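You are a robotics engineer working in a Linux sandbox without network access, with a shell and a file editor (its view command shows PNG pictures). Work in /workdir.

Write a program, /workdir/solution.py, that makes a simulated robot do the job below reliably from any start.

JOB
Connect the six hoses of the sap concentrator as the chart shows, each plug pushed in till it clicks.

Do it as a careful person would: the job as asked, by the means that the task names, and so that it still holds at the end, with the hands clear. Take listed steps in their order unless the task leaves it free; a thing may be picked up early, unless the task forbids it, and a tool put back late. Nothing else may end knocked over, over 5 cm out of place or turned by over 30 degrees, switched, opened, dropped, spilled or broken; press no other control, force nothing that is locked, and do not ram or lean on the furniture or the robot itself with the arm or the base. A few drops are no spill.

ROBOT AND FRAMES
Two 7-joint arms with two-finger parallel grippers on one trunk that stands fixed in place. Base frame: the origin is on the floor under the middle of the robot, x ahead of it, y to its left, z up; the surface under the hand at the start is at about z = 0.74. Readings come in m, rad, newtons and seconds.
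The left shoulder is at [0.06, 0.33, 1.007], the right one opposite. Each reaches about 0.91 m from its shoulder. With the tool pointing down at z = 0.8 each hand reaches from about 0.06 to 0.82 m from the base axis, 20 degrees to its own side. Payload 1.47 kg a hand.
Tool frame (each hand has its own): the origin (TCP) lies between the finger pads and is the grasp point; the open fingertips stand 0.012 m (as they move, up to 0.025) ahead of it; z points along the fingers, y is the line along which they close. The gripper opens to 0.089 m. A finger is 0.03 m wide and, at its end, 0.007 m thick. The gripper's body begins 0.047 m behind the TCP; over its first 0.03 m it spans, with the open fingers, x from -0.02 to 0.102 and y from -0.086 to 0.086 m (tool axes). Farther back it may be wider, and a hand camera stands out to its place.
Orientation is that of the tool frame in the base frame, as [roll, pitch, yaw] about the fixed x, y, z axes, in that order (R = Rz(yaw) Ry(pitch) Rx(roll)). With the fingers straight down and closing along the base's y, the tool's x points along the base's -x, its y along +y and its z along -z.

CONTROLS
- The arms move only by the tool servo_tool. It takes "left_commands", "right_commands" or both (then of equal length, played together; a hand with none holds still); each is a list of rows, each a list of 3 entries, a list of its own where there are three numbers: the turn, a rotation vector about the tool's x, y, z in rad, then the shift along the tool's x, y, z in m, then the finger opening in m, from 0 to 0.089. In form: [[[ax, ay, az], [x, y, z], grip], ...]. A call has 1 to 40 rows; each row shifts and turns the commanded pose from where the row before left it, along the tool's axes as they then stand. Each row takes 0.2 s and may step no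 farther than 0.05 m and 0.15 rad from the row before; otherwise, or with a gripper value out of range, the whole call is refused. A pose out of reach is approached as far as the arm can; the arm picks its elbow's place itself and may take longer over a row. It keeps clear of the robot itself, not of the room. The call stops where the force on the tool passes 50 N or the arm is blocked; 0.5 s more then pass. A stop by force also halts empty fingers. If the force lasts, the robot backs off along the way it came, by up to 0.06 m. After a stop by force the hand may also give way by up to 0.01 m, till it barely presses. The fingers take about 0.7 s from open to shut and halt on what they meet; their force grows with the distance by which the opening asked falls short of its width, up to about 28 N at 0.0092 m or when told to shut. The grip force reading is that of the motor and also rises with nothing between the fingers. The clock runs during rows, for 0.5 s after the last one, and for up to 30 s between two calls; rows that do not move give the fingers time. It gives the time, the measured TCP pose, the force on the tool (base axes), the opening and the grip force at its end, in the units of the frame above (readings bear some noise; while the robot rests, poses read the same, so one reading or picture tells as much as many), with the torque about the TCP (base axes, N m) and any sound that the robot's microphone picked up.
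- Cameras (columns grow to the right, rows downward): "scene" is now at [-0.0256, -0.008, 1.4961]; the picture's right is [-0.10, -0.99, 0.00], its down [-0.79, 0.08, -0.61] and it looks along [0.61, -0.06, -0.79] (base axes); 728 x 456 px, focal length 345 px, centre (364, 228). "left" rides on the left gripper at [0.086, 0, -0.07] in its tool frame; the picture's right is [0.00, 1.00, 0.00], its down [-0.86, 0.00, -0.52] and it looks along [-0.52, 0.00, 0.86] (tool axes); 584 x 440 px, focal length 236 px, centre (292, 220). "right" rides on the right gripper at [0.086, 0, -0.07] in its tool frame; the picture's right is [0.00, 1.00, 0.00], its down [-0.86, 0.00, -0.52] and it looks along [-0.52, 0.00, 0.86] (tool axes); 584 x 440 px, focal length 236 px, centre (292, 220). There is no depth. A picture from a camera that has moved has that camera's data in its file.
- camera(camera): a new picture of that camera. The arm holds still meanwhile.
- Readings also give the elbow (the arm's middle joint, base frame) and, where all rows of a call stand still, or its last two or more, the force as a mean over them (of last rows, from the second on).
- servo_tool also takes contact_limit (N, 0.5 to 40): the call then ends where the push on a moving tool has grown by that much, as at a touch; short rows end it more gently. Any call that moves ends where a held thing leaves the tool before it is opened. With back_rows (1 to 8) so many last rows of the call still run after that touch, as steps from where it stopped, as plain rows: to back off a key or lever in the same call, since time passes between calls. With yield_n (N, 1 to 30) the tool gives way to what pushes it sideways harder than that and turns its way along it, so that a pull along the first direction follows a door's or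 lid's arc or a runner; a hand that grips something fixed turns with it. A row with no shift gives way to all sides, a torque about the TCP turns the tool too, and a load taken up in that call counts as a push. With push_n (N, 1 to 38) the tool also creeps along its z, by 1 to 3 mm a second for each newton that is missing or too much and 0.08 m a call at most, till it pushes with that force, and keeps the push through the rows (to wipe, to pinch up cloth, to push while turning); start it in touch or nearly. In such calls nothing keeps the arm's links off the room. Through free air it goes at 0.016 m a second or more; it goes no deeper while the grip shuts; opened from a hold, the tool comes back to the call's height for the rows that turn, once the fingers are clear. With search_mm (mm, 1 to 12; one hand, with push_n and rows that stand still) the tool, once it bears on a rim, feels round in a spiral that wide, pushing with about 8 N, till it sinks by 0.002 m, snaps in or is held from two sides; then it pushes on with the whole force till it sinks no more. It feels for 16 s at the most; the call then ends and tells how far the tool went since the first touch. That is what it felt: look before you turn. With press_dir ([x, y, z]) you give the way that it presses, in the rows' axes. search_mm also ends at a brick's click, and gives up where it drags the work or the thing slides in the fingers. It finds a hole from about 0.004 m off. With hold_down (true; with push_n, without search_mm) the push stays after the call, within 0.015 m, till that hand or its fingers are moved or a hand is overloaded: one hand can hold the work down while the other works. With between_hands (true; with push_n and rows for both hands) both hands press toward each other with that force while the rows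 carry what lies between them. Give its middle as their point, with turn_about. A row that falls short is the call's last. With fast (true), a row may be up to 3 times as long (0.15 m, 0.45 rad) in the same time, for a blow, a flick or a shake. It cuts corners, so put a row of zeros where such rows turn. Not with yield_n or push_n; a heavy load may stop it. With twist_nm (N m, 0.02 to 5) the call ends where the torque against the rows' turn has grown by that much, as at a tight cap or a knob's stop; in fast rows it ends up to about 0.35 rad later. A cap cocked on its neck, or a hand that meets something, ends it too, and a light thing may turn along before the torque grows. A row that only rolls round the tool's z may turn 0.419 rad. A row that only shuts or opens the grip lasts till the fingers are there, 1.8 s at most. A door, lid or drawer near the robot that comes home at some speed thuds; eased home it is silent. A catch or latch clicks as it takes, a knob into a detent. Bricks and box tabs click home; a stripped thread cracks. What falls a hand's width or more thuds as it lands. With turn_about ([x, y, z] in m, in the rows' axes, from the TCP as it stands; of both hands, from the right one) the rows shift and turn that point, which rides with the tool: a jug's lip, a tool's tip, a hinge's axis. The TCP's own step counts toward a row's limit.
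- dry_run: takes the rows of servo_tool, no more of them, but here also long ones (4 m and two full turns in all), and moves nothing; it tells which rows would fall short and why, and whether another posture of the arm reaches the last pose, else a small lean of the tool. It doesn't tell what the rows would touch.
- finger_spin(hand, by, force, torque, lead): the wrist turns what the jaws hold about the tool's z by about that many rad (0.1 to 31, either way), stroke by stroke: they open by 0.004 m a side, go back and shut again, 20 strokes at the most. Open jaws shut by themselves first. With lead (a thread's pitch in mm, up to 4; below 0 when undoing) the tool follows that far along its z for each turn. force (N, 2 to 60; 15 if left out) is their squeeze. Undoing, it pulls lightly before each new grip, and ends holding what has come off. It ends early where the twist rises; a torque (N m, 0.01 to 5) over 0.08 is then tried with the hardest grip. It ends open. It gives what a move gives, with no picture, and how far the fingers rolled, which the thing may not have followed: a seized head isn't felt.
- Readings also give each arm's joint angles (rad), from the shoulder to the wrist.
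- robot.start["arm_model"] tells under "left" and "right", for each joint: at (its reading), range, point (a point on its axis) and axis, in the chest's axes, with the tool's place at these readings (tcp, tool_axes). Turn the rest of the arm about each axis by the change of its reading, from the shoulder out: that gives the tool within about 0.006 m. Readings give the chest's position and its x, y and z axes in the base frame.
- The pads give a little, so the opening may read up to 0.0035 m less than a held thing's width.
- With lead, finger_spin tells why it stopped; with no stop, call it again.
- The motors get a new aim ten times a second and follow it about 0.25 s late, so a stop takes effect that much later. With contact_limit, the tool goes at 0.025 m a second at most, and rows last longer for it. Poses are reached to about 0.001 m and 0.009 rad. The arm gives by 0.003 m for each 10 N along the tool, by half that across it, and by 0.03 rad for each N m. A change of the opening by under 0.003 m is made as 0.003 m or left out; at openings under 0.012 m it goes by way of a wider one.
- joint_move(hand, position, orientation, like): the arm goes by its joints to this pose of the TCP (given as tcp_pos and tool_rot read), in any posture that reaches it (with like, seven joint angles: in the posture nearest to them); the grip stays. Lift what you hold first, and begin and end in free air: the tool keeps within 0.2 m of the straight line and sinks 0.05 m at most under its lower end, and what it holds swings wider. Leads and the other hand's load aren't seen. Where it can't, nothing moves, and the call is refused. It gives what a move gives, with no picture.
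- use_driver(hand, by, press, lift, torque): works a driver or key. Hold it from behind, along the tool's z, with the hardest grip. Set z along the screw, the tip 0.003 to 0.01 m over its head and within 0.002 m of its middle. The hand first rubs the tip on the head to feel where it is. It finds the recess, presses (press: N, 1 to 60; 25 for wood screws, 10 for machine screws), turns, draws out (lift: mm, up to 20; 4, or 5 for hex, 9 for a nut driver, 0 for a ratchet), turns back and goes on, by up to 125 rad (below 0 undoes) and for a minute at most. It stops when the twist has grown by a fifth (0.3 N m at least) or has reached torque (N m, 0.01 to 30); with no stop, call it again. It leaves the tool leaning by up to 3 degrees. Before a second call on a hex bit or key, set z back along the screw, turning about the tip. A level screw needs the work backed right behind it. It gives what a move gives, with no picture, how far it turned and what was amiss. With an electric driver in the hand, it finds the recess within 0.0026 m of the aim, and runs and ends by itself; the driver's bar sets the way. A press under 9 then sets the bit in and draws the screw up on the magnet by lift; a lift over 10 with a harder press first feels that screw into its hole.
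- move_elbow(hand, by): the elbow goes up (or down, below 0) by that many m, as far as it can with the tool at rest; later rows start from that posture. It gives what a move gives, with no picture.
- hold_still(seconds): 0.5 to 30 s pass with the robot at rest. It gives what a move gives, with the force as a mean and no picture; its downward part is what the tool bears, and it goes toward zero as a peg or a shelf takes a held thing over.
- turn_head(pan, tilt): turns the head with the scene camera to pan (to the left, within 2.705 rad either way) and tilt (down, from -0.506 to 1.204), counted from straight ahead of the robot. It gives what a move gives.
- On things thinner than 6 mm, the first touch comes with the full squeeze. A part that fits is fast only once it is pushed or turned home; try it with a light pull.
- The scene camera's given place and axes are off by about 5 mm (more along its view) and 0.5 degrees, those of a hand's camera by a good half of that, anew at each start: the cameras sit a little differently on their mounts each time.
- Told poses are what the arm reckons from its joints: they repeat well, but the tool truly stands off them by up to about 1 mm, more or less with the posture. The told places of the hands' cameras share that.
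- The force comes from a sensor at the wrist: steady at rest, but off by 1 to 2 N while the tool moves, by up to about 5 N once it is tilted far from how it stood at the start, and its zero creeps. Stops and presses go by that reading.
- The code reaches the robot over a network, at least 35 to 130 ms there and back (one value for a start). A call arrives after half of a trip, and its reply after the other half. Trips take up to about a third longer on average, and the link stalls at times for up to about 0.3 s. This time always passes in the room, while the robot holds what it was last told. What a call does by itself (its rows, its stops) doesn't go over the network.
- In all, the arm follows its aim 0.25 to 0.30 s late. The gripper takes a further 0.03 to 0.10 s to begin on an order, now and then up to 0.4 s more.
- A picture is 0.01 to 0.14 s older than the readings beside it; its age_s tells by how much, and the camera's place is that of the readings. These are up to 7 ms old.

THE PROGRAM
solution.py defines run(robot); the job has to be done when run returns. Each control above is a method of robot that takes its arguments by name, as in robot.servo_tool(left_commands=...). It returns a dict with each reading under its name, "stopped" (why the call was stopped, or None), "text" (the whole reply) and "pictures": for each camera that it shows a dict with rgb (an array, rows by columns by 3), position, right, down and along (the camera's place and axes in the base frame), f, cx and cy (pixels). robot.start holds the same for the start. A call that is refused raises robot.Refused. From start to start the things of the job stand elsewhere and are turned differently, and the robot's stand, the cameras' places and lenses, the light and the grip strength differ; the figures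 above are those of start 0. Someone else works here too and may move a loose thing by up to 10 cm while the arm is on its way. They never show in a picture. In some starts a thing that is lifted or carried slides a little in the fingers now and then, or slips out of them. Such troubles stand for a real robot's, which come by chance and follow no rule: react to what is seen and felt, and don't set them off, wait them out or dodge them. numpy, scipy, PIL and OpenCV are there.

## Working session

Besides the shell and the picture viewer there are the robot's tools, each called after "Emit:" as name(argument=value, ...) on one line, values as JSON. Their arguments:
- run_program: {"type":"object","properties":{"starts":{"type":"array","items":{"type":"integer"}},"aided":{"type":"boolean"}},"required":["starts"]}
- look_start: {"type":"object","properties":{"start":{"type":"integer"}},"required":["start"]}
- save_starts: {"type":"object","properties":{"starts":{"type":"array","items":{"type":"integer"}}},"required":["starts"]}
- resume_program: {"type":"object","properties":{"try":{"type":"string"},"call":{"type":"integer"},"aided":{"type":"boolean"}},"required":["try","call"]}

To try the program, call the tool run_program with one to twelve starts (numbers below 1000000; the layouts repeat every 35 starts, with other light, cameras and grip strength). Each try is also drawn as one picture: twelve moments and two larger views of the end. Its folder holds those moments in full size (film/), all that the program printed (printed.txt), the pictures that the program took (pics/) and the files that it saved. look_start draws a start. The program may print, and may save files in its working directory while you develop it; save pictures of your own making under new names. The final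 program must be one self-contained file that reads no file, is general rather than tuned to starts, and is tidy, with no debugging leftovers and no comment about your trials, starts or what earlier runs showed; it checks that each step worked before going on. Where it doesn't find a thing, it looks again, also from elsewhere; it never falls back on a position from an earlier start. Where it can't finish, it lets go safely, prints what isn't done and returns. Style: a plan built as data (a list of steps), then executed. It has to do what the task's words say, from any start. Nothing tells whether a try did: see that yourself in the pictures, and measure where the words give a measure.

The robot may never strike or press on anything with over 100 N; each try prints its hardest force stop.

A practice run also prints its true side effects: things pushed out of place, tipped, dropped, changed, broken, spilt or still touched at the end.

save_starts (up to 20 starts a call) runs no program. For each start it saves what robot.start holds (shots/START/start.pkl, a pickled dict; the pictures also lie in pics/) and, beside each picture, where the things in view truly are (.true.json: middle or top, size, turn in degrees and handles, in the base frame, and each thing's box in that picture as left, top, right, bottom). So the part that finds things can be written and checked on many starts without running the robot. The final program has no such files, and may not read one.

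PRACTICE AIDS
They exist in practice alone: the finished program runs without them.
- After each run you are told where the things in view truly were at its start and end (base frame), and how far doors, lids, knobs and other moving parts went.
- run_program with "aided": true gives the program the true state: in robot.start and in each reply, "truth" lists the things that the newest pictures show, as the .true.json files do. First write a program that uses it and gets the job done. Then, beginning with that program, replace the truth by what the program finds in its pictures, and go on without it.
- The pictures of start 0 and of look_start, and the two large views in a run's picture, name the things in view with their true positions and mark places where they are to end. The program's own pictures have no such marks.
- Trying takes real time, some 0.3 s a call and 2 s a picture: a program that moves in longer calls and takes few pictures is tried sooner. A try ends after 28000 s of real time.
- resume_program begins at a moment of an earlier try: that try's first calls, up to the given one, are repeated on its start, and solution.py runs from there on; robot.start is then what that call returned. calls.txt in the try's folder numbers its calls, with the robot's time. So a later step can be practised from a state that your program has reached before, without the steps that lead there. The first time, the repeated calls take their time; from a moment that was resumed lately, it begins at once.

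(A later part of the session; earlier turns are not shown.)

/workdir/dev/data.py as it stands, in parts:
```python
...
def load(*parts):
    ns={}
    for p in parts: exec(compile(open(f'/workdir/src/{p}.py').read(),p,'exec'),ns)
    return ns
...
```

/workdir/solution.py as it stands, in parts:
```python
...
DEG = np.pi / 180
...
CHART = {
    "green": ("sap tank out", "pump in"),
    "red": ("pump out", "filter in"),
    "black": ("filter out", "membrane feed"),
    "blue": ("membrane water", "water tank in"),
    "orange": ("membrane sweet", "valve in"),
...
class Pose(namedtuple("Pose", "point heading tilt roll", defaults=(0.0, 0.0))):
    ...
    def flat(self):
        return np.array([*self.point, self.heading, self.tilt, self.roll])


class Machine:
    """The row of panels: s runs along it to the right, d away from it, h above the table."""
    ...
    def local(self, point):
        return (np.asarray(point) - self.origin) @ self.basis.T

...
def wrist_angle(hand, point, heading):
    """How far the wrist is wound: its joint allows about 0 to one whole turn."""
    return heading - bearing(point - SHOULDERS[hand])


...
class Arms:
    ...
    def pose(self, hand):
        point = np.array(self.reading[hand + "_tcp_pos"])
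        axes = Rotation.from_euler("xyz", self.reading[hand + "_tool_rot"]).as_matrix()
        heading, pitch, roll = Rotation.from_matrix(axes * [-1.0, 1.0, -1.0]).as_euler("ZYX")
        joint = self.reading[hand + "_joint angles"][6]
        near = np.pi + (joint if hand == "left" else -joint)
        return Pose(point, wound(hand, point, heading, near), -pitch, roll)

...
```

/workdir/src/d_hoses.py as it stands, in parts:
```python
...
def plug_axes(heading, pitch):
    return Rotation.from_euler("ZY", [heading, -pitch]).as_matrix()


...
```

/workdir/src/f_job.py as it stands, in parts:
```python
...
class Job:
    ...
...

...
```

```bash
    def plug_grips(self, colour):
        return self.usable(colour, [(plug_grasp(self.machine, plug), GRIP_BACK, plug)
                                    for plug in self.table.plugs[colour]])

    def stretches(self, colour):
        """(point, heading toward the nearer loose end, length to that end) along the hose."""
        path, anchor = self.table.paths[colour], self.anchor(colour)
        if anchor and len(path) and not self.table.plugs[colour]:
            distance = np.linalg.norm(path[[0, -1]] - self.machine.socket(anchor[0]), axis=1)
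            path = path if distance[0] > distance[1] else path[::-1]
        found = []
        for index in range(3, len(path) - 3, 2):
            heading, length = bearing(path[index - 3] - path[index + 3]), (index + 1) * PATH_STEP
            if not anchor and length > HOSE_LENGTH / 2:
                heading, length = heading + np.pi, HOSE_LENGTH - length
            if 0.018 < length < 0.6 * HOSE_LENGTH:
                found.append((path[index], heading, length))
        return found

    def hose_grips(self, colour):
        return self.usable(colour, [(standing(self.machine, Pose(point, heading), HOSE_OPENING), length + PLUG_LENGTH, None)
                                    for point, heading, length in self.stretches(colour)])

    def spot_cost(self, colour, plug):
        """How bad a place this is to leave a plug that is to be taken up again."""
        middle = plug.front - 0.015 * along(plug.heading)
        if (self.edge_distance(plug.front) < 0.04
                or room(self.machine, plug_grasp(self.machine, plug), PLUG_OPENING, SOCKETS) < 0.015):
            return np.inf
        clearance = self.table.clearance(colour, middle, plug.heading, 0.05, 0.002)
        return 2 * max(0.0, 1 - clearance / 0.055) ** 2 + max(0.0, 1 - self.edge_distance(plug.front) / 0.06)

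    def onward_cost(self, colour, plug, anchor):
        """How hard it would be to bring this plug to a socket."""
        costs = [np.inf]
        for hand in SHOULDERS:
            for grasp in windings(hand, plug_grasp(self.machine, plug)):
                ends = ([closing_gate(self.machine, grasp, *anchor)] if anchor else
                        [end for socket in CHART[colour] for end in windings(hand, gate(self.machine, socket))])
                costs += [strain_cost(hand, [grasp, end]) + (0.1 * abs(end.heading - grasp.heading) if anchor else 0)
                          for end in ends]
        return min(costs)

    def tails(self, colour, first, second):
        """(cost, plug) for places where the far plug may be left once the first is in."""
        found = []
        for radius, swing in itertools.product((0.35, 0.32, 0.29), np.arange(-70, 71, 10) * DEG):
            heading = self.machine.heading + np.pi + swing
            plug = Plug(colour, self.machine.point(SOCKETS[first], 0.0, BODY_RADIUS) + radius * along(heading), heading, 0.0)
            cost = self.spot_cost(colour, plug) + 6 * (0.35 - radius)
            if np.isfinite(cost):
                found.append((cost + min(4.0, self.onward_cost(colour, plug, (first, second))), plug))
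        return found

    def best(self, drafts, count=6):
        """Works the cheapest drafts of (cost, grip, waypoints, socket) out into moves."""
        moves = []
        for cost, grip, waypoints, socket in sorted(drafts, key=lambda draft: draft[0]):
            if len(moves) == count or not np.isfinite(cost):
                break
            route = passable(self.machine, grip.hand, [grip.pose, *waypoints])
            if np.isfinite(strain_cost(grip.hand, route)):
                moves.append(Move(cost, grip, route, socket))
        return moves

    def first_plugs(self, colour):
        drafts = []
        grips = self.plug_grips(colour)
        for first, second in itertools.permutations(CHART[colour]) if grips else ():
            for (tail_cost, tail), (cost, grip) in itertools.product(self.tails(colour, first, second), grips):
                for end in windings(grip.hand, gate(self.machine, first)):
                    waypoints = hanging_waypoints(self.machine, grip.pose, tail, end)
                    strain = strain_cost(grip.hand, [leaning(grip.hand, pose) for pose in waypoints[2:-1]] + [end])
                    turn = abs(waypoints[2].heading - grip.pose.heading)
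                    drafts.append((cost + tail_cost + strain + 0.08 * turn, grip, waypoints, first))
        return self.best(drafts)

    def second_plugs(self, colour):
        first, second = self.anchor(colour)
        drafts = []
        for cost, grip in self.plug_grips(colour):
            plain = closing_gate(self.machine, grip.pose, first, second)
            for end in windings(grip.hand, plain):
                twist = 4.0 if abs(end.heading - plain.heading) > 1 else 0.0
                drafts.append((cost + twist + strain_cost(grip.hand, [end]), grip,
                               bow_waypoints(self.machine, grip.pose, first, second, end), second))
        return self.best(drafts)

    def layings(self, grip, pose):
        """Drafts that lay what is gripped down again, with its plug in the clear and within easy reach."""
        anchor = self.anchor(grip.colour)
        drafts = []
        for across, d, turn in itertools.product(np.arange(-6, 7) * 0.04, np.arange(0.11, 0.28, 0.03),
                                                 np.arange(-2, 3) * 25 * DEG):
            point = self.machine.point(self.machine.local(pose.point)[0] + across, d)
            end = Pose(point, pose.heading + turn, grip.pose.tilt).at_height(grip.pose.point[2] + 0.015)
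            plug = Plug(grip.colour, end.point + grip.overhang * along(end.heading), end.heading, 0.0)
            if anchor:
                distance = np.linalg.norm((point - self.machine.socket(anchor[0]))[:2])
                share = distance / (HOSE_LENGTH + 2 * PLUG_LENGTH - grip.overhang)
                if not 0.6 < share < 0.92 or abs(wrap(end.heading - bearing(point - self.machine.socket(anchor[0])))) > 1.0:
                    continue
            cost = self.spot_cost(grip.colour, plug) + strain_cost(grip.hand, [end])
            if np.isfinite(cost):
                shift = end.point - pose.point
                cost += (self.onward_cost(grip.colour, plug, anchor) + 2 * np.linalg.norm(shift[:2]) + 0.3 * abs(turn)
                         + 6 * max(0.0, -shift @ along(pose.heading)))
                height = max(pose.point[2], self.machine.origin[2] + 0.085)
                drafts.append((cost, grip, [pose.at_height(height), end.at_height(end.point[2] + 0.04), end], None))
        return drafts

    def shifts(self, colour):
        grips = [(cost + 12 * grip.overhang, grip) for cost, grip in self.plug_grips(colour) + self.hose_grips(colour)]
        return self.best([(cost + draft[0], *draft[1:]) for cost, grip in sorted(grips, key=lambda item: item[0])[:4]
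                          for draft in self.layings(grip, grip.pose)])

    def rakes(self, colour):
        """Moves that reach behind a hose with shut fingers and draw it away from the machine."""
        moves = []
        for point, heading, length in self.stretches(colour):
            s, d, _ = self.machine.local(point)
            slant = abs(np.sin(heading - self.machine.heading - np.pi / 2))
            behind = max(0.0135, d - 0.013 - 0.015 * slant)
            if d > 0.1 or slant > 0.7:
                continue
            corridor = self.machine.point(s, np.arange(behind, 0.14, 0.01))
            gaps = self.table.value(self.table.gap(colour), corridor)
            cost = (8 * abs(length - 0.04) + max(0.0, 0.012 + 0.015 * slant - (d - behind)) / 0.003
                    + 3 * max(0.0, 1 - gaps[0] / 0.018) + 1.5 * np.mean(gaps < 0.02))
            for hand, side in itertools.product(SHOULDERS, (-1, 1)):
                route = [raking(self.machine, hand, corner, side, self.seated) for corner in corridor]
                if all(route):
                    total = cost + strain_cost(hand, route) + self.setback(colour, hand, route[0].point)
                    moves.append(Move(total, Grip(colour, hand, route[0], length, None), route[1:], None))
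        return sorted((move for move in moves if np.isfinite(move.cost)), key=lambda move: move.cost)

    def lies_free(self, colour):
        """Whether a plug of this hose stays within the hand's reach when all sockets are filled."""
        return any(room(self.machine, plug_grasp(self.machine, plug), PLUG_OPENING, SOCKETS) > 0.007
                   for plug in self.table.plugs[colour])

    def order(self, colours):
        """Hoses that lie on top go first, and so do those that another's bow would cover."""
        def harm(early, late):
            left, right = sorted(SOCKETS[socket] for socket in CHART[early])
            places = [self.machine.local(plug.front) for plug in self.table.plugs[late]]
            covered = [left - 0.03 < s < right + 0.03 and d < 0.19 for s, d, _ in places]
            return (1.5 * self.table.lies_on(late, early) + 0.4 * sum(covered) + all(covered)
                    + 10 * bool(self.anchor(late)) + 2 * blocked[early])

        blocked = {colour: not self.plug_grips(colour) for colour in colours}
        harms = {pair: harm(*pair) for pair in itertools.permutations(colours, 2)}
        return min(itertools.permutations(colours),
                   key=lambda order: sum(harms[pair] for pair in itertools.combinations(order, 2)))


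def strain_cost(hand, poses):
    worst = max(effort(hand, pose) for pose in poses)
    return 2 * worst ** 2 if worst < 1 else np.inf


def raking(machine, hand, corner, side, filled):
    """Shut fingers with their lowest edge at `corner`, leaning just enough for the hand to clear the machine."""
    heading = wound(hand, corner, machine.heading - side * np.pi / 2)
    for roll in np.arange(4, 41, 2) * DEG:
        pose = Pose(corner, heading, 0.0, side * roll)
        pose = pose.moved(-pose.axes @ [0.0, -side * 0.007, FINGER_LENGTH])
        tips = machine.local(corner)[1] - 0.014 * np.cos(roll)
        if room(machine, pose, 0.0, filled) > min(0.006, tips - 0.0005):
            return pose
    return None
E
cat > src/f_job.py <<'E'


# ---------------------------------------------------------------- doing the work

HIGH_Z = 1.05
SURVEY_S = {"left": 0.10, "right": 0.66}
ARM_GIVE = 0.00042      # metres that the aim lies beyond the tool for each newton of a level push

Hold = namedtuple("Hold", "grip offset")    # `offset`: the front of the plug's body in the tool's axes


class Job:
    """The robot's skills at this table, and what it knows of it."""

    def __init__(self, robot):
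        self.robot = robot
        self.arms = Arms(robot)
        self.machine = self.edges = self.chooser = self.held = None
        self.fixes = {hand: np.zeros(6) for hand in SHOULDERS}
        self.seated = set()
        self.setbacks = []

    # looking

    def look(self, camera):
        picture = self.robot.camera(camera=camera)["pictures"][camera]
        return View(picture, camera, self.fixes.get(camera, np.zeros(6)))

    def viewpoint(self, hand, s, d, h, turn=0.0, tilt=0.0):
        options = windings(hand, Pose(self.machine.point(s, d, h), self.machine.heading + turn, tilt))
        return min(options, key=lambda pose: abs(pose.heading - self.arms.told[hand].heading) + 8 * effort(hand, pose))

    def overlook(self, hand, d=0.165, h=0.35):
        pose = Pose(self.machine.point(SURVEY_S[hand], d, h), self.machine.heading)
        return relaxed(hand, leaning(hand, pose._replace(heading=wound(hand, pose.point, pose.heading))))

    def locate(self, _=None):
        """Finds the machine with the head, then measures it and the hand cameras against its sockets."""
        for hand in SHOULDERS:
            self.park(hand)
        for pan, tilt in ((0.0, 0.95), (0.2, 0.8), (-0.2, 0.8), (0.0, 1.1)):
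            self.robot.turn_head(pan=pan, tilt=tilt)
            self.machine = find_machine(self.look("scene"))
            if self.machine:
                break
        else:
            raise Trouble("the sockets are not to be seen")
        views = []
        for hand in SHOULDERS:
            self.arms.swing(hand, self.overlook(hand, 0.2, 0.32))
            views.append(self.look(hand))
        for turn, tilt, d, h in ((0, 20, 0.15, 0.15), (55, 8, 0.12, 0.14), (-55, 8, 0.12, 0.14)):
            sides = {"left": 1, "right": -1}
            self.arms.travel({hand: [self.viewpoint(hand, SURVEY_S[hand] + 0.04 * side, d, h, side * turn * DEG, tilt * DEG)]
                              for hand, side in sides.items()})
            views += [self.look(hand) for hand in SHOULDERS]
        measured = calibrate(self.machine, views)
        if measured is None:
            self.machine = None
            raise Trouble("the sockets could not be measured")
        self.machine, self.fixes = measured
        self.edges = table_edges(self.machine, views[:2])

    def survey(self):
        """Maps the table afresh, unless nothing was touched since the last time."""
        if self.chooser is None:
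            for hand in sorted(SHOULDERS, key=lambda hand: self.is_parked(hand)):
                self.go_high(hand, self.overlook(hand))
            views = [self.look(hand) for hand in SHOULDERS]
            left, right, front = self.edges
            table = TableMap(self.machine, self.edges, views, (left, right, -0.12, front), 0.001)
            self.seated -= {socket for colour, sockets in CHART.items() for socket in sockets if not
                            any(shows_plug(view, self.machine, socket, colour) for view in views)}
            self.chooser = Chooser(self.machine, self.edges, table, self.seated, self.setbacks)
        return self.chooser

    def map_around(self, view, point):
        s, d, _ = self.machine.local(point)
        return TableMap(self.machine, self.edges, [view], (s - 0.07, s + 0.07, d - 0.07, d + 0.07), 0.0006)

    # moving about

    def park_point(self, hand):
        return np.array([0.28, 0.6 * np.sign(SHOULDERS[hand][1]), HIGH_Z])

    def is_parked(self, hand):
        return np.linalg.norm(self.arms.told[hand].point - self.park_point(hand)) < 0.03

    def park(self, hand):
        if not self.is_parked(hand):
            now, point = self.arms.told[hand], self.park_point(hand)
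            heading = wrist_angle(hand, now.point, now.heading) + bearing(point - SHOULDERS[hand])
            self.go_high(hand, relaxed(hand, Pose(point, heading)))

    def above(self, hand, pose):
        """A pose high over this one, drawn in toward the shoulder as far as the arm needs."""
        offset = (pose.point - SHOULDERS[hand]) * [1, 1, 0]
        point = SHOULDERS[hand] + offset * np.clip(np.linalg.norm(offset), 0.25, 0.52) / np.linalg.norm(offset)
        return relaxed(hand, Pose(point, pose.heading).at_height(HIGH_Z))

    def rise(self, hand):
        now = self.arms.told[hand]
        if now.point[2] < HIGH_Z - 0.03:
            waypoints = [now, now.at_height(max(now.point[2], TABLE_Z + 0.14)), self.above(hand, now)]
            self.arms.move(hand, *(passable(self.machine, hand, waypoints) if self.machine else waypoints[1:]))

    def go_high(self, hand, pose):
        self.rise(hand)
        if np.abs(self.arms.told[hand].flat() - pose.flat()).max() > 0.02:
            self.arms.swing(hand, pose)

    def approach(self, hand, pose, opening):
        self.chooser = None
        self.park("left" if hand == "right" else "right")
        self.go_high(hand, self.above(hand, pose))
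        self.arms.grip[hand] = opening
        self.arms.move(hand, *passable(self.machine, hand, [self.arms.told[hand], pose], opening))

    def touch_table(self, hand, pose, lift):
        """Goes down till the fingertips touch where `pose` says they should, then lifts them a little."""
        self.arms.move(hand, pose.moved(0.012 * UP), step=0.015)
        touched = self.arms.travel({hand: [pose.moved(-0.004 * UP)]}, step=0.0015, ease=0, contact_limit=3)
        if not touched or self.arms.told[hand].point[2] > pose.point[2] + 0.0028:
            raise Trouble("the fingers did not meet the table where they should")
        self.arms.move(hand, pose.at_height(self.arms.told[hand].point[2] + lift))

    # taking hold

    def sight_plug(self, grip):
        """The grip, corrected by two close looks at its plug."""
        hand, plug = grip.hand, grip.plug
        sides = [grip.pose.moved(0.08 * UP + side * 0.07 * along(plug.heading + np.pi / 2)) for side in (-1, 1)]
        aside = max(sides, key=lambda pose: min(0.02, room(self.machine, pose, PLUG_OPENING)) - 0.02 * effort(hand, pose))
        views = []
        for stand in (aside, None):
            if stand:
                self.approach(hand, stand, PLUG_OPENING)
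            else:
                self.arms.move(hand, grip.pose.moved(0.05 * UP))
            views.append(self.look(hand))
            table = self.map_around(views[-1], plug.front)
            near = [seen for seen in table.plugs[grip.colour] if np.linalg.norm(seen.front - plug.front) < 0.02
                    and abs(wrap(seen.heading - plug.heading)) < 0.5]
            if not near:
                raise Trouble("the plug is not where it was")
            if stand:
                plug = near[0]
        plug = fit_plug(plug, views) or plug
        if abs(plug.pitch) < 4 * DEG:
            plug = plug._replace(pitch=0.0)
        height = self.machine.origin[2] + BODY_RADIUS + BODY_LENGTH * max(0.0, np.sin(plug.pitch))
        plug = plug._replace(front=np.array([*plug.front[:2], height]),
                             heading=grip.pose.heading + wrap(plug.heading - grip.pose.heading))
        return grip._replace(pose=plug_grasp(self.machine, plug), plug=plug)

    def sight_hose(self, grip):
        """The grip, corrected by a close look at the hose."""
        self.approach(grip.hand, grip.pose.moved(0.06 * UP), HOSE_OPENING)
        table = self.map_around(self.look(grip.hand), grip.pose.point)
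        stretch = table.stretch_near(grip.colour, grip.pose.point, grip.pose.heading)
        if stretch is None:
            raise Trouble("the hose is not where it was")
        return grip._replace(pose=Pose(*stretch))

    def take(self, moves):
        """Takes hold as the first move asks; returns the first move with that grip that the arm can follow."""
        planned = moves[0].grip
        hand = planned.hand
        grip = self.sight_hose(planned) if planned.plug is None else self.sight_plug(planned)
        if room(self.machine, grip.pose, grip_opening(grip), self.seated) < 0.002:
            raise Trouble("the hand has no room")
        move = next((move for move in moves if move.grip is planned
                     and self.arms.can_follow(hand, grip.pose, *move.route)), None)
        if move is None:
            raise Trouble("the arm could not follow the way")
        self.touch_table(hand, grip.pose, 0.001)
        self.arms.set_grip(hand, 0.0)
        pose = self.arms.pose(hand)
        width = 2 * (HOSE_RADIUS if grip.plug is None else BODY_RADIUS)
        if not width - 0.004 < self.arms.width(hand) < width + 0.002:
            raise Trouble("the fingers closed on nothing or on something else")
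        offset = None if grip.plug is None else (grip.plug.front - pose.point) @ pose.axes * [1, 0, 1]
        self.held = Hold(grip._replace(pose=pose), offset)
        return move

    def carry(self, route, guarded):
        hand = self.held.grip.hand
        stopped = self.arms.travel({hand: route}, step=0.03, turn=0.12, **({"contact_limit": 8} if guarded else {}))
        if self.arms.width(hand) < 0.0025:
            self.held = None
            raise Trouble("it slipped out of the fingers")
        if stopped:
            raise Trouble(stopped)

    def let_go(self, hand):
        self.held = None
        self.arms.set_grip(hand, max(PLUG_OPENING, self.arms.width(hand) + 0.008))
        self.arms.told[hand] = self.arms.pose(hand)

    def set_down(self):
        """Lowers what is held onto the table and lets go."""
        grip = self.held.grip
        self.arms.travel({grip.hand: [self.arms.told[grip.hand].at_height(grip.pose.point[2])]},
                         step=0.005, contact_limit=3)
        self.let_go(grip.hand)

    # plugging in

    def press(self, hand, force, **options):
        """Pushes toward the machine; tells whether it clicked."""
        way = self.machine.inward @ self.arms.pose(hand).axes
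        self.arms.servo({hand: self.arms.still(hand, 6)}, push_n=force, press_dir=way.tolist(), **options)
        return "snap" in str(self.arms.reading.get("heard"))

    def ease_off(self, hand):
        for _ in range(3):
            force = self.arms.force(hand)
            if np.linalg.norm(force) < 3:
                break
            shift = ARM_GIVE * (force @ self.machine.inward) * self.machine.inward @ self.arms.pose(hand).axes
            self.arms.servo({hand: [[[0.0] * 3, (shift / 3).tolist(), 0.0]] * 3})
        self.arms.told[hand] = self.arms.pose(hand)

    def push_home(self, socket):
        grip, offset = self.held
        hand = grip.hand
        home = Pose(self.machine.socket(socket), self.arms.told[hand].heading, grip.pose.tilt - grip.plug.pitch, grip.pose.roll)
        home = home.moved(-home.axes @ offset)
        before = home.moved(-(PIN_LENGTH + 0.006) * self.machine.inward)
        for options in ({"yield_n": 2}, {"search_mm": 5}):
            self.arms.move(hand, before, step=0.012)
            clicked = False
            for force in (10, 20, 30, 38):
                clicked = self.press(hand, force, **(options if force == 10 else {"yield_n": 2}))
                short = (home.point - self.arms.pose(hand).point) @ self.machine.inward
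                if clicked or (force >= 20 and short > PIN_LENGTH - 0.001):
                    break
            self.ease_off(hand)
            if clicked:
                self.seated.add(socket)
                self.let_go(hand)
                return
            self.arms.move(hand, self.arms.told[hand].moved((short - PIN_LENGTH - 0.006) * self.machine.inward), step=0.004)
        raise Trouble("the plug did not click")

    # whole moves

    def plug_in(self, moves):
        move = self.take(moves)
        self.carry(move.route, guarded=any(socket in self.seated for socket in CHART[move.grip.colour]))
        self.push_home(move.socket)

    def shift(self, moves):
        move = self.take(moves)
        self.carry(move.route, guarded=True)
        self.set_down()

    def rake(self, moves):
        hand, start, route = moves[0].grip.hand, moves[0].grip.pose, moves[0].route
        backward = -start.axes[:, 2]
        self.approach(hand, start.moved(0.1 * backward + 0.02 * UP), 0.0)
        self.arms.move(hand, start.moved(0.03 * backward + 0.004 * UP), step=0.02)
        self.arms.travel({hand: [start.moved(0.004 * UP), start.moved(-0.004 * UP)]}, step=0.002, ease=0, contact_limit=4)
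        lift = np.clip(self.arms.told[hand].point[2] - start.point[2], -0.002, 0.002) + 0.0015
        self.arms.travel({hand: [pose.moved(lift * UP) for pose in (start, *route)]}, step=0.005, contact_limit=12)

    def attempt(self, action, moves):
        """Does one move; after a mishap it gets the hand free and notes what went wrong where."""
        grip = moves[0].grip
        self.setbacks.append((grip.colour, grip.hand, grip.pose.point))
        try:
            action(moves)
        except Trouble as trouble:
            print(f"{grip.colour} hose: {trouble}")
            self.recover(grip.hand)

    def recover(self, hand):
        self.chooser = None
        if self.held and self.arms.width(hand) > 0.0025:
            now = self.arms.told[hand]
            d = self.machine.local(now.point)[1]
            self.arms.travel({hand: [now.moved(0.02 * UP + min(0.0, d - 0.14) * self.machine.inward)]}, step=0.01, contact_limit=8)
            self.set_down()
        else:
            self.let_go(hand)

    # the steps of the plan

    def free(self, colour):
        """Brings a hose out from under the panels, far enough for the hand to take a plug."""
        for _ in range(6):
            chooser = self.survey()
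            if chooser.lies_free(colour):
                return
            shifts, rakes = chooser.shifts(colour), None
            if not shifts or shifts[0].cost > 3:
                rakes = chooser.rakes(colour)
            if rakes and (not shifts or rakes[0].cost + 2 < shifts[0].cost):
                self.attempt(self.rake, rakes)
            elif shifts:
                self.attempt(self.shift, shifts)
            else:
                break
        raise Trouble(f"the {colour} hose could not be drawn out")

    def connect(self, colour):
        for _ in range(9):
            chooser = self.survey()
            if self.seated.issuperset(CHART[colour]):
                return
            moves = chooser.second_plugs(colour) if chooser.anchor(colour) else chooser.first_plugs(colour)
            if moves and moves[0].cost < 4:
                self.attempt(self.plug_in, moves)
                continue
            shifts = chooser.shifts(colour)
            if shifts and (not moves or shifts[0].cost + 1 < moves[0].cost):
                self.attempt(self.shift, shifts)
            elif moves:
                self.attempt(self.plug_in, moves)
            elif rakes := chooser.rakes(colour):
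                self.attempt(self.rake, rakes)
            else:
                break
        raise Trouble(f"the {colour} hose could not be connected")

    def undone(self):
        return [colour for colour, sockets in CHART.items() if not self.seated.issuperset(sockets)]


Step = namedtuple("Step", "action colour")


def make_plan(job):
    """The steps that are still to do, from a fresh look at the table."""
    if job.machine is None:
        return [Step(job.locate, None)]
    chooser = job.survey()
    order = chooser.order(job.undone())
    trapped = [colour for colour in order if not chooser.anchor(colour) and not chooser.lies_free(colour)]
    return [Step(job.free, colour) for colour in trapped] + [Step(job.connect, colour) for colour in order]


def run(robot):
    job = Job(robot)
    for _ in range(6):
        for step in make_plan(job):
            try:
                step.action(step.colour)
            except Trouble as trouble:
                print(trouble)
        if not job.undone():
            break
    for hand in SHOULDERS:
        job.park(hand)
    print("Not connected: " + ", ".join(job.undone()) if job.undone() else "All six hoses are connected.")
E
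cat > tmp/p1.py <<'E'
import sys,time; sys.path.insert(0,'dev')
from data import *
from draw import draw,C
np.set_printoptions(precision=3,suppress=True,linewidth=200)
g=load('a_head','b_motion','c_machine','d_hoses','e_moves'); globals().update(g)
p=Pose(np.zeros(3),0.7,0.2,0.3); assert np.allclose(p.axes,Rotation.from_euler("ZYX",[0.7,-0.2,0.3]).as_matrix()*[-1,1,-1])
cal=pickle.load(open('tmp/cal011.pkl','rb')); ims=[];lab=[]
for st,f in logs('011').items():
    L=pickle.load(open(f,'rb')); M=Machine(*cal[st][0])
    V=[View(l['pic'],l['cam'],cal[st][1][l['cam']]) for l in L if l['tag']=='survey']
    E=table_edges(M,V); t=time.time()
    T=TableMap(M,E,V,(E[0],E[1],-0.06,E[2]),0.001); ch=Chooser(M,E,T,set(),[]); out=[]
    for c in ch.order(list(CHART)):
        if ch.lies_free(c):
            m=ch.first_plugs(c); k='P'
            if not m: m=ch.shifts(c); k='s'
        else:
            m=ch.shifts(c); k='S'
            if not m: m=ch.rakes(c); k='R'
        out.append(f"{c[:3]}:{k}"+(f"{m[0].grip.hand[0]}{m[0].cost:.1f}"+(f"@{SOCKETS[m[0].socket]}" if m[0].socket else f"a{m[0].grip.overhang:.2f}") if m else '-'))
    print(st,'%.1fs'%(time.time()-t),*out)
E
python tmp/p1.py
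```

```text
0 2.9s yel:Pr1.8@0.778 ora:Pr2.4@0.728 gre:Sl0.3a0.02 bla:Pl1.0@0.355 blu:Pr2.2@0.405 red:Rr0.0a0.04
1 3.5s gre:Pr0.8@0.235 bla:Pr0.8@0.355 blu:Pr1.3@0.645 yel:Sr0.4a0.02 red:Rr0.9a0.04 ora:Rr0.1a0.05
4 3.1s blu:Pr0.7@0.645 ora:Sl0.6a0.02 red:Pr2.6@0.285 bla:Pl0.7@0.155 gre:Rl0.7a0.04 yel:Sr2.2a0.10
6 1.5s gre:Pl1.9@0.235 red:Pl1.9@0.285 bla:Pl1.2@0.155 yel:Pr0.9@0.778 blu:Pr0.8@0.645 ora:Rl0.6a0.03
9 3.0s blu:Pr0.8@0.405 yel:Pr1.2@0.543 ora:Pl2.0@0.455 bla:Pl0.9@0.155 gre:Sl1.3a0.05 red:Sr1.8a0.12
12 2.5s ora:Sl0.4a0.02 red:Pl0.9@0.105 bla:Pr0.9@0.355 gre:Pl0.6@0.0 yel:Pr2.1@0.778 blu:Pr1.9@0.645
16 1.6s gre:Pl0.9@0.0 bla:Pl0.9@0.155 blu:Pr1.3@0.645 yel:Pr2.3@0.778 red:Rr0.1a0.04 ora:Rl0.0a0.04
17 3.6s gre:Pl1.2@0.0 yel:Sr0.5a0.02 blu:Pr2.6@0.405 ora:Sr0.3a0.02 bla:Pr0.5@0.355 red:Rr0.7a0.04
26 3.3s bla:Pl1.5@0.355 gre:Sr0.7a0.02 red:Pr1.3@0.285 yel:Pr2.2@0.778 blu:Pr1.3@0.405 ora:Rl0.7a0.05
31 3.2s gre:Pl0.5@0.0 red:Pr1.4@0.285 bla:Pr0.9@0.355 blu:Pr1.1@0.645 yel:Sr0.9a0.05 ora:Rl0.8a0.09
33 1.9s gre:Pl0.5@0.0 red:Pl1.2@0.105 bla:Pl0.5@0.155 yel:Pr2.3@0.543 blu:Pr0.8@0.645 ora:Rl0.0a0.04
34 2.6s gre:Pl0.8@0.0 bla:Pr0.6@0.355 yel:Pr1.7@0.778 blu:Pr1.4@0.645 ora:Rl0.9a0.09 red:Rr0.0a0.04
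```

```bash
cd /workdir; ls runs/012_start0 runs/012_start0/pics; head -5 runs/012_start0/calls.txt
cat > dev/debug.py <<'E'


# ================= development logging =================
import pickle, time, traceback, builtins
np.set_printoptions(precision=3, suppress=True, linewidth=220)
_F = open('log.txt', 'w'); _E = []; _S = {'n': 0, 't': 0.0, 'truth': None}
def log(*a):
    builtins.print(f"[{_S['n']:3d} {_S['t']:6.1f}]", *a, file=_F, flush=True)
print = lambda *a: log('PRINT', *a)
def ev(kind, **k):
    _E.append(dict(kind=kind, n=_S['n'], t=_S['t'], **k))
class Done(BaseException): pass
class Proxy:
    def __init__(s, r): s.r = r; s.start = r.start; s.Refused = r.Refused
    def __getattr__(s, name):
        f = getattr(s.r, name)
        def call(**k):
            _S['n'] += 1
            try: r = f(**k)
            except s.Refused as e:
                log('  ', name, 'REFUSED', e); raise
            _S['t'] = r.get('t', _S['t'])
            if r.get('truth'): _S['truth'] = r['truth']
            if name == 'camera': _S['pic'] = _S['n']; return r
            if name == 'dry_run':
                if any('short' in x for x in r): log('   dry_run', r['text'][:300].replace('\n', ' | '))
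                return r
            h = k.get('hand') or ('left' if 'left_commands' in k else 'right')
            o = {a: b for a, b in k.items() if a in ('contact_limit', 'push_n', 'search_mm')}
            loc = _S['job'].machine.local(r[h + '_tcp_pos']) * 1000 if _S.get('job') and _S['job'].machine else np.zeros(3)
            F = np.array(r.get(h + '_mean force', r[h + '_contact_force']))
            if _S.get('job') and _S['job'].machine: F = _S['job'].machine.basis @ F
            log('  ', name[:5], h[0], len(k.get(h + '_commands', [])), o or '', np.round(loc, 1), 'F', np.round(F, 1), 'w %.1f' % (r[h + '_grip_width'] * 1000),
                *(['STOP', r['stopped'][:110]] if r.get('stopped') else []), *(['HEARD', r['heard']] if r.get('heard') else []))
            if 'search_mm' in k: log('     ', [l for l in r['text'].split('\n') if not l.startswith(('left', 'right', 'chest', 'head', 't:'))])
            return r
        return call
def wrapm(name, before=None, after=None):
    f = getattr(Job, name)
    def g(self, *a, **k):
        c = before(self, *a, **k) if before else None
        r = f(self, *a, **k)
        if after: after(self, r, c, *a, **k)
        return r
    setattr(Job, name, g)
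_init = Job.__init__
def _i(self, robot):
    _init(self, robot); _S['job'] = self
    if RESUME:
        st = pickle.load(open(RESUME[0], 'rb')); c = [e for e in st if e['kind'] == 'cal'][0]
        self.machine, self.fixes, self.edges = Machine(*c['machine']), c['fixes'], c['edges']; _cal(self, 0, 0)
        self.seated = set([e for e in st if e['kind'] == 'survey' and e['n'] <= RESUME[1] + 8][-1]['seated'])
Job.__init__ = _i
def _cal(j, r, c, *a):
    m = j.machine; ev('cal', machine=(*m.origin[:2], m.heading, m.origin[2]), fixes=j.fixes, edges=j.edges); log('CAL', m.origin, m.heading / DEG, np.array(j.edges))
wrapm('locate', after=_cal)
def _sv(j, r, fresh):
    if fresh:
        T = r.table; ev('survey', seated=set(j.seated), plugs={c: [tuple(p) for p in T.plugs[c]] for c in CHART}, paths=T.paths)
        log('SURVEY', len(j.seated), *[f"{c[:3]}{len(T.plugs[c])}/{len(T.paths[c])}" for c in CHART])
        pickle.dump(_E, open('log.pkl', 'wb'))
wrapm('survey', before=lambda j: j.chooser is None, after=_sv)
def _at(j, action, moves):
    m = moves[0]; g = m.grip
    if sum(e['kind'] == 'move' for e in _E) >= LIMIT: raise Done()
    log('MOVE', action.__name__, g.colour, g.hand, 'cost %.2f' % m.cost, m.socket, 'over %.3f' % g.overhang, j.machine.local(g.pose.point), 'w %.0f' % (wrist_angle(g.hand, g.pose.point, g.pose.heading) / DEG), '->', j.machine.local(m.route[-1].point), 'w %.0f' % (wrist_angle(g.hand, m.route[-1].point, m.route[-1].heading) / DEG))
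    ev('move', action=action.__name__, colour=g.colour, hand=g.hand, socket=m.socket, route=[p.flat() for p in [g.pose, *m.route]])
wrapm('attempt', before=_at)
def _truth(j, colour, point):
    c = [t for t in (_S['truth'] or []) if t['name'] == colour + ' hose plug']
    return min(c, key=lambda t: np.linalg.norm(t['centre'] - point)) if c else None
def _sp(j, r, c, grip):
    t = _truth(j, grip.colour, r.plug.front); A = plug_axes(r.plug.heading, r.plug.pitch)
    log('  SIGHT pitch %.1f' % (r.plug.pitch / DEG), 'moved', np.round((r.plug.front - grip.plug.front) @ A * 1000, 1), *(['err', np.round((r.plug.front - 0.0065 * A[:, 0] - t['centre']) @ A * 1000, 1), t['tilt']] if t else []))
wrapm('sight_plug', after=_sp)
def inhand(j, tag):
    if j.held and j.held.offset is not None and INHAND:
        h = j.held.grip.hand; j.look(h); p = j.arms.pose(h); t = _truth(j, j.held.grip.colour, p.point)
        e = ((t['centre'] - p.point) @ p.axes - j.held.offset - [0.0065, 0, 0]) * 1000 if t else None
        ev('inhand', tag=tag, hand=h, colour=j.held.grip.colour, offset=j.held.offset, pose=p.flat(), truth=t, tilt=j.held.grip.pose.tilt)
        log('  INHAND', tag, np.round(j.held.offset * 1000, 1), *(['err', np.round(e, 1), t['tilt']] if t else []))
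wrapm('take', after=lambda j, r, c, m: inhand(j, 'take'))
wrapm('push_home', before=lambda j, *a: inhand(j, 'gate'))
_run = run
def run(robot):
    t0 = time.time()
    try: _run(Proxy(robot))
    except Done: log('LIMIT')
    except Exception: log(traceback.format_exc()); builtins.print('CRASH')
    pickle.dump(_E, open('log.pkl', 'wb'))
    j = _S['job']; builtins.print('seated', len(j.seated), 'moves', sum(e['kind'] == 'move' for e in _E), 'wall %.0f' % (time.time() - t0))
E
cat > dev/build.sh <<'E'
#!/bin/bash
# build.sh [limit] [inhand] [resume-tuple]
cd /workdir
cat src/[a-z]_*.py > solution.py
if [ -n "$1" ]; then cat dev/debug.py >> solution.py; echo "LIMIT=$1; INHAND=${2:-0}; RESUME=${3:-None}" >> solution.py; fi
python -c "import ast;ast.parse(open('solution.py').read())" && python solution.py && wc -l solution.py
E
chmod +x dev/build.sh; dev/build.sh 5 1
```

```text
runs/012_start0:
calls.txt
film
film.png
log.pkl
pics
printed.txt
solution.py

runs/012_start0/pics:
000_left.json
000_left.png
000_right.json
000_right.png
000_scene.json
000_scene.png
007_scene.json
007_scene.png
009_scene.json
009_scene.png
011_scene.json
011_scene.png
013_scene.json
013_scene.png
1 4.0 s joint_move
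2 5.3 s turn_head
3 9.9 s joint_move
4 11.1 s servo_tool
5 11.2 s camera
1466 solution.py
```

Emit:
run_program(starts=[0,16,31,33], aided=true)

```text
start 0: the program ran to its end; ended at 184 s after 96 calls; force stops 0; side effects: none; picture: runs/013_start0/film.png
truly, at the start (base frame, m): green hose middle [0.541, 0.151, 0.744]; green hose plug middle [0.514, 0.338, 0.747], turned 10.0 degrees; green hose plug middle [0.569, -0.035, 0.747], turned 9.0 degrees; red hose middle [0.617, -0.334, 0.744]; red hose plug middle [0.6, -0.147, 0.747], turned 7.0 degrees; red hose plug middle [0.634, -0.522, 0.747], turned 7.0 degrees; black hose middle [0.372, 0.117, 0.744]; black hose plug middle [0.369, 0.305, 0.747], turned 2.0 degrees; black hose plug middle [0.375, -0.072, 0.747], turned 2.0 degrees; blue hose middle [0.434, -0.328, 0.744]; blue hose plug middle [0.43, -0.14, 0.747], turned 3.0 degrees; blue hose plug middle [0.439, -0.517, 0.747], turned 3.0 degrees; orange hose middle [0.519, 0.032, 0.744]; orange hose plug middle [0.487, 0.218, 0.747], turned 12.0 degrees; orange hose plug middle [0.551, -0.154, 0.747], turned 12.0 degrees; yellow hose middle [0.546, -0.224, 0.744]
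truly, at the end (base frame, m): green hose middle [0.522, 0.15, 0.744]; green hose plug middle [0.474, 0.332, 0.747], turned 12.0 degrees; green hose plug middle [0.57, -0.033, 0.747], turned 12.0 degrees; red hose middle [0.571, -0.345, 0.744]; red hose plug middle [0.602, -0.159, 0.747], turned -6.0 degrees; red hose plug middle [0.55, -0.533, 0.747], turned 1.0 degrees; black hose middle [0.372, 0.117, 0.744]; black hose plug middle [0.369, 0.305, 0.747], turned 2.0 degrees; black hose plug middle [0.375, -0.072, 0.747], turned 2.0 degrees; blue hose middle [0.434, -0.328, 0.744]; blue hose plug middle [0.43, -0.14, 0.747], turned 3.0 degrees; blue hose plug middle [0.439, -0.517, 0.747], turned 3.0 degrees; orange hose middle [0.519, 0.032, 0.744]; orange hose plug middle [0.487, 0.218, 0.747], turned 12.0 degrees; orange hose plug middle [0.551, -0.154, 0.747], turned 12.0 degrees; yellow hose middle [0.515, -0.228, 0.744]
seated 0 moves 5 wall 192

start 16: the program ran to its end; ended at 262 s after 128 calls; force stops 0; side effects: none; picture: runs/013_start16/film.png
truly, at the start (base frame, m): green hose middle [0.426, 0.157, 0.747]; green hose plug middle [0.36, 0.324, 0.747], turned -51.0 degrees; green hose plug middle [0.436, -0.029, 0.747], turned -3.0 degrees; red hose middle [0.639, -0.369, 0.744]; red hose plug middle [0.625, -0.181, 0.747], turned 6.0 degrees; red hose plug middle [0.654, -0.557, 0.747], turned 6.0 degrees; black hose middle [0.46, 0.228, 0.747]; black hose plug middle [0.49, 0.41, 0.747], turned -18.0 degrees; black hose plug middle [0.501, 0.053, 0.747], turned -61.0 degrees; blue hose middle [0.534, -0.392, 0.744]; blue hose plug middle [0.553, -0.204, 0.747], turned -4.0 degrees; blue hose plug middle [0.514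, -0.579, 0.747], turned -5.0 degrees; orange hose middle [0.567, 0.156, 0.744]; orange hose plug middle [0.545, 0.344, 0.747], turned 9.0 degrees; orange hose plug middle [0.589, -0.031, 0.747], turned 9.0 degrees; yellow hose middle [0.518, -0.301, 0.744]
truly, at the end (base frame, m): green hose middle [0.53, 0.206, 0.783]; green hose plug middle [0.6, 0.334, 0.796], turned -97.0 degrees; green hose plug middle [0.622, 0.1, 0.796], turned -84.0 degrees; red hose middle [0.569, -0.378, 0.744]; red hose plug middle [0.625, -0.198, 0.747], turned -17.0 degrees; red hose plug middle [0.543, -0.564, 0.747], turned 3.0 degrees; black hose middle [0.446, 0.103, 0.77]; black hose plug middle [0.614, 0.18, 0.796], turned 148.0 degrees; black hose plug middle [0.295, 0.004, 0.723], turned -174.0 degrees; blue hose middle [0.534, -0.392, 0.744]; blue hose plug middle [0.553, -0.204, 0.747], turned -4.0 degrees; blue hose plug middle [0.514, -0.579, 0.747], turned -5.0 degrees; orange hose middle [0.516, 0.154, 0.744]; orange hose plug middle [0.482, 0.338, 0.747], turned 0.0 degrees; orange hose plug middle [0.588, -0.019, 0.747], turned 25.0 degrees; yellow hose middle [0.518, -0.301, 0.744]
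seated 3 moves 5 wall 337

start 31: the program ran to its end; ended at 278 s after 143 calls; force stops 0; side effects: none; picture: runs/013_start31/film.png
truly, at the start (base frame, m): green hose middle [0.51, 0.042, 0.744]; green hose plug middle [0.483, 0.229, 0.747], turned 9.0 degrees; green hose plug middle [0.537, -0.145, 0.747], turned 9.0 degrees; red hose middle [0.487, -0.355, 0.744]; red hose plug middle [0.489, -0.167, 0.747], turned 1.0 degrees; red hose plug middle [0.486, -0.544, 0.747], turned 1.0 degrees; black hose middle [0.352, 0.1, 0.744]; black hose plug middle [0.372, 0.288, 0.747], turned -5.0 degrees; black hose plug middle [0.333, -0.087, 0.747], turned -5.0 degrees; blue hose middle [0.36, -0.352, 0.744]; blue hose plug middle [0.368, -0.164, 0.747], turned -1.0 degrees; blue hose plug middle [0.353, -0.54, 0.747], turned -1.0 degrees; orange hose middle [0.614, 0.104, 0.744]; orange hose plug middle [0.632, 0.292, 0.747], turned -3.0 degrees; orange hose plug middle [0.597, -0.083, 0.747], turned -3.0 degrees; yellow hose middle [0.536, -0.407, 0.744]
truly, at the end (base frame, m): green hose middle [0.476, 0.199, 0.762]; green hose plug middle [0.636, 0.269, 0.796], turned -95.0 degrees; green hose plug middle [0.365, 0.057, 0.747], turned 153.0 degrees; red hose middle [0.476, 0.064, 0.76]; red hose plug middle [0.615, -0.016, 0.796], turned 7.0 degrees; red hose plug middle [0.471, 0.212, 0.747], turned 145.0 degrees; black hose middle [0.46, 0.066, 0.763]; black hose plug middle [0.625, 0.114, 0.796], turned -113.0 degrees; black hose plug middle [0.38, -0.074, 0.747], turned -179.0 degrees; blue hose middle [0.36, -0.352, 0.744]; blue hose plug middle [0.368, -0.164, 0.747], turned -1.0 degrees; blue hose plug middle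 [0.353, -0.54, 0.747], turned -1.0 degrees; orange hose middle [0.529, 0.109, 0.744]; orange hose plug middle [0.623, 0.267, 0.747], turned -45.0 degrees; orange hose plug middle [0.516, -0.068, 0.747], turned 13.0 degrees; yellow hose middle [0.463, -0.391, 0.744]
seated 3 moves 5 wall 383

start 33: the program ran to its end; ended at 255 s after 147 calls; force stops 0; side effects: none; picture: runs/013_start33/film.png
truly, at the start (base frame, m): green hose middle [0.397, 0.215, 0.744]; green hose plug middle [0.419, 0.402, 0.747], turned -6.0 degrees; green hose plug middle [0.375, 0.028, 0.747], turned -6.0 degrees; red hose middle [0.457, -0.353, 0.744]; red hose plug middle [0.439, -0.165, 0.747], turned 8.0 degrees; red hose plug middle [0.476, -0.541, 0.747], turned 7.0 degrees; black hose middle [0.324, 0.201, 0.744]; black hose plug middle [0.359, 0.386, 0.747], turned -10.0 degrees; black hose plug middle [0.288, 0.016, 0.747], turned -10.0 degrees; blue hose middle [0.368, -0.263, 0.744]; blue hose plug middle [0.438, -0.088, 0.747], turned -24.0 degrees; blue hose plug middle [0.299, -0.439, 0.747], turned -22.0 degrees; orange hose middle [0.532, 0.114, 0.744]; orange hose plug middle [0.547, 0.302, 0.747], turned -2.0 degrees; orange hose plug middle [0.519, -0.074, 0.747], turned -2.0 degrees; yellow hose middle [0.389, -0.333, 0.746]
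truly, at the end (base frame, m): green hose middle [0.446, 0.202, 0.762]; green hose plug middle [0.572, 0.308, 0.796], turned 179.0 degrees; green hose plug middle [0.395, 0.029, 0.747], turned 174.0 degrees; red hose middle [0.443, 0.111, 0.761]; red hose plug middle [0.564, 0.203, 0.796], turned -77.0 degrees; red hose plug middle [0.408, -0.064, 0.747], turned 3.0 degrees; black hose middle [0.399, 0.105, 0.762]; black hose plug middle [0.56, 0.153, 0.796], turned -87.0 degrees; black hose plug middle [0.34, -0.037, 0.747], turned -168.0 degrees; blue hose middle [0.368, -0.264, 0.744]; blue hose plug middle [0.438, -0.088, 0.747], turned -21.0 degrees; blue hose plug middle [0.3, -0.439, 0.747], turned -22.0 degrees; orange hose middle [0.458, 0.126, 0.744]; orange hose plug middle [0.439, 0.312, 0.747], turned -6.0 degrees; orange hose plug middle [0.517, -0.052, 0.747], turned 21.0 degrees; yellow hose middle [0.351, -0.182, 0.772]
seated 4 moves 5 wall 343
```

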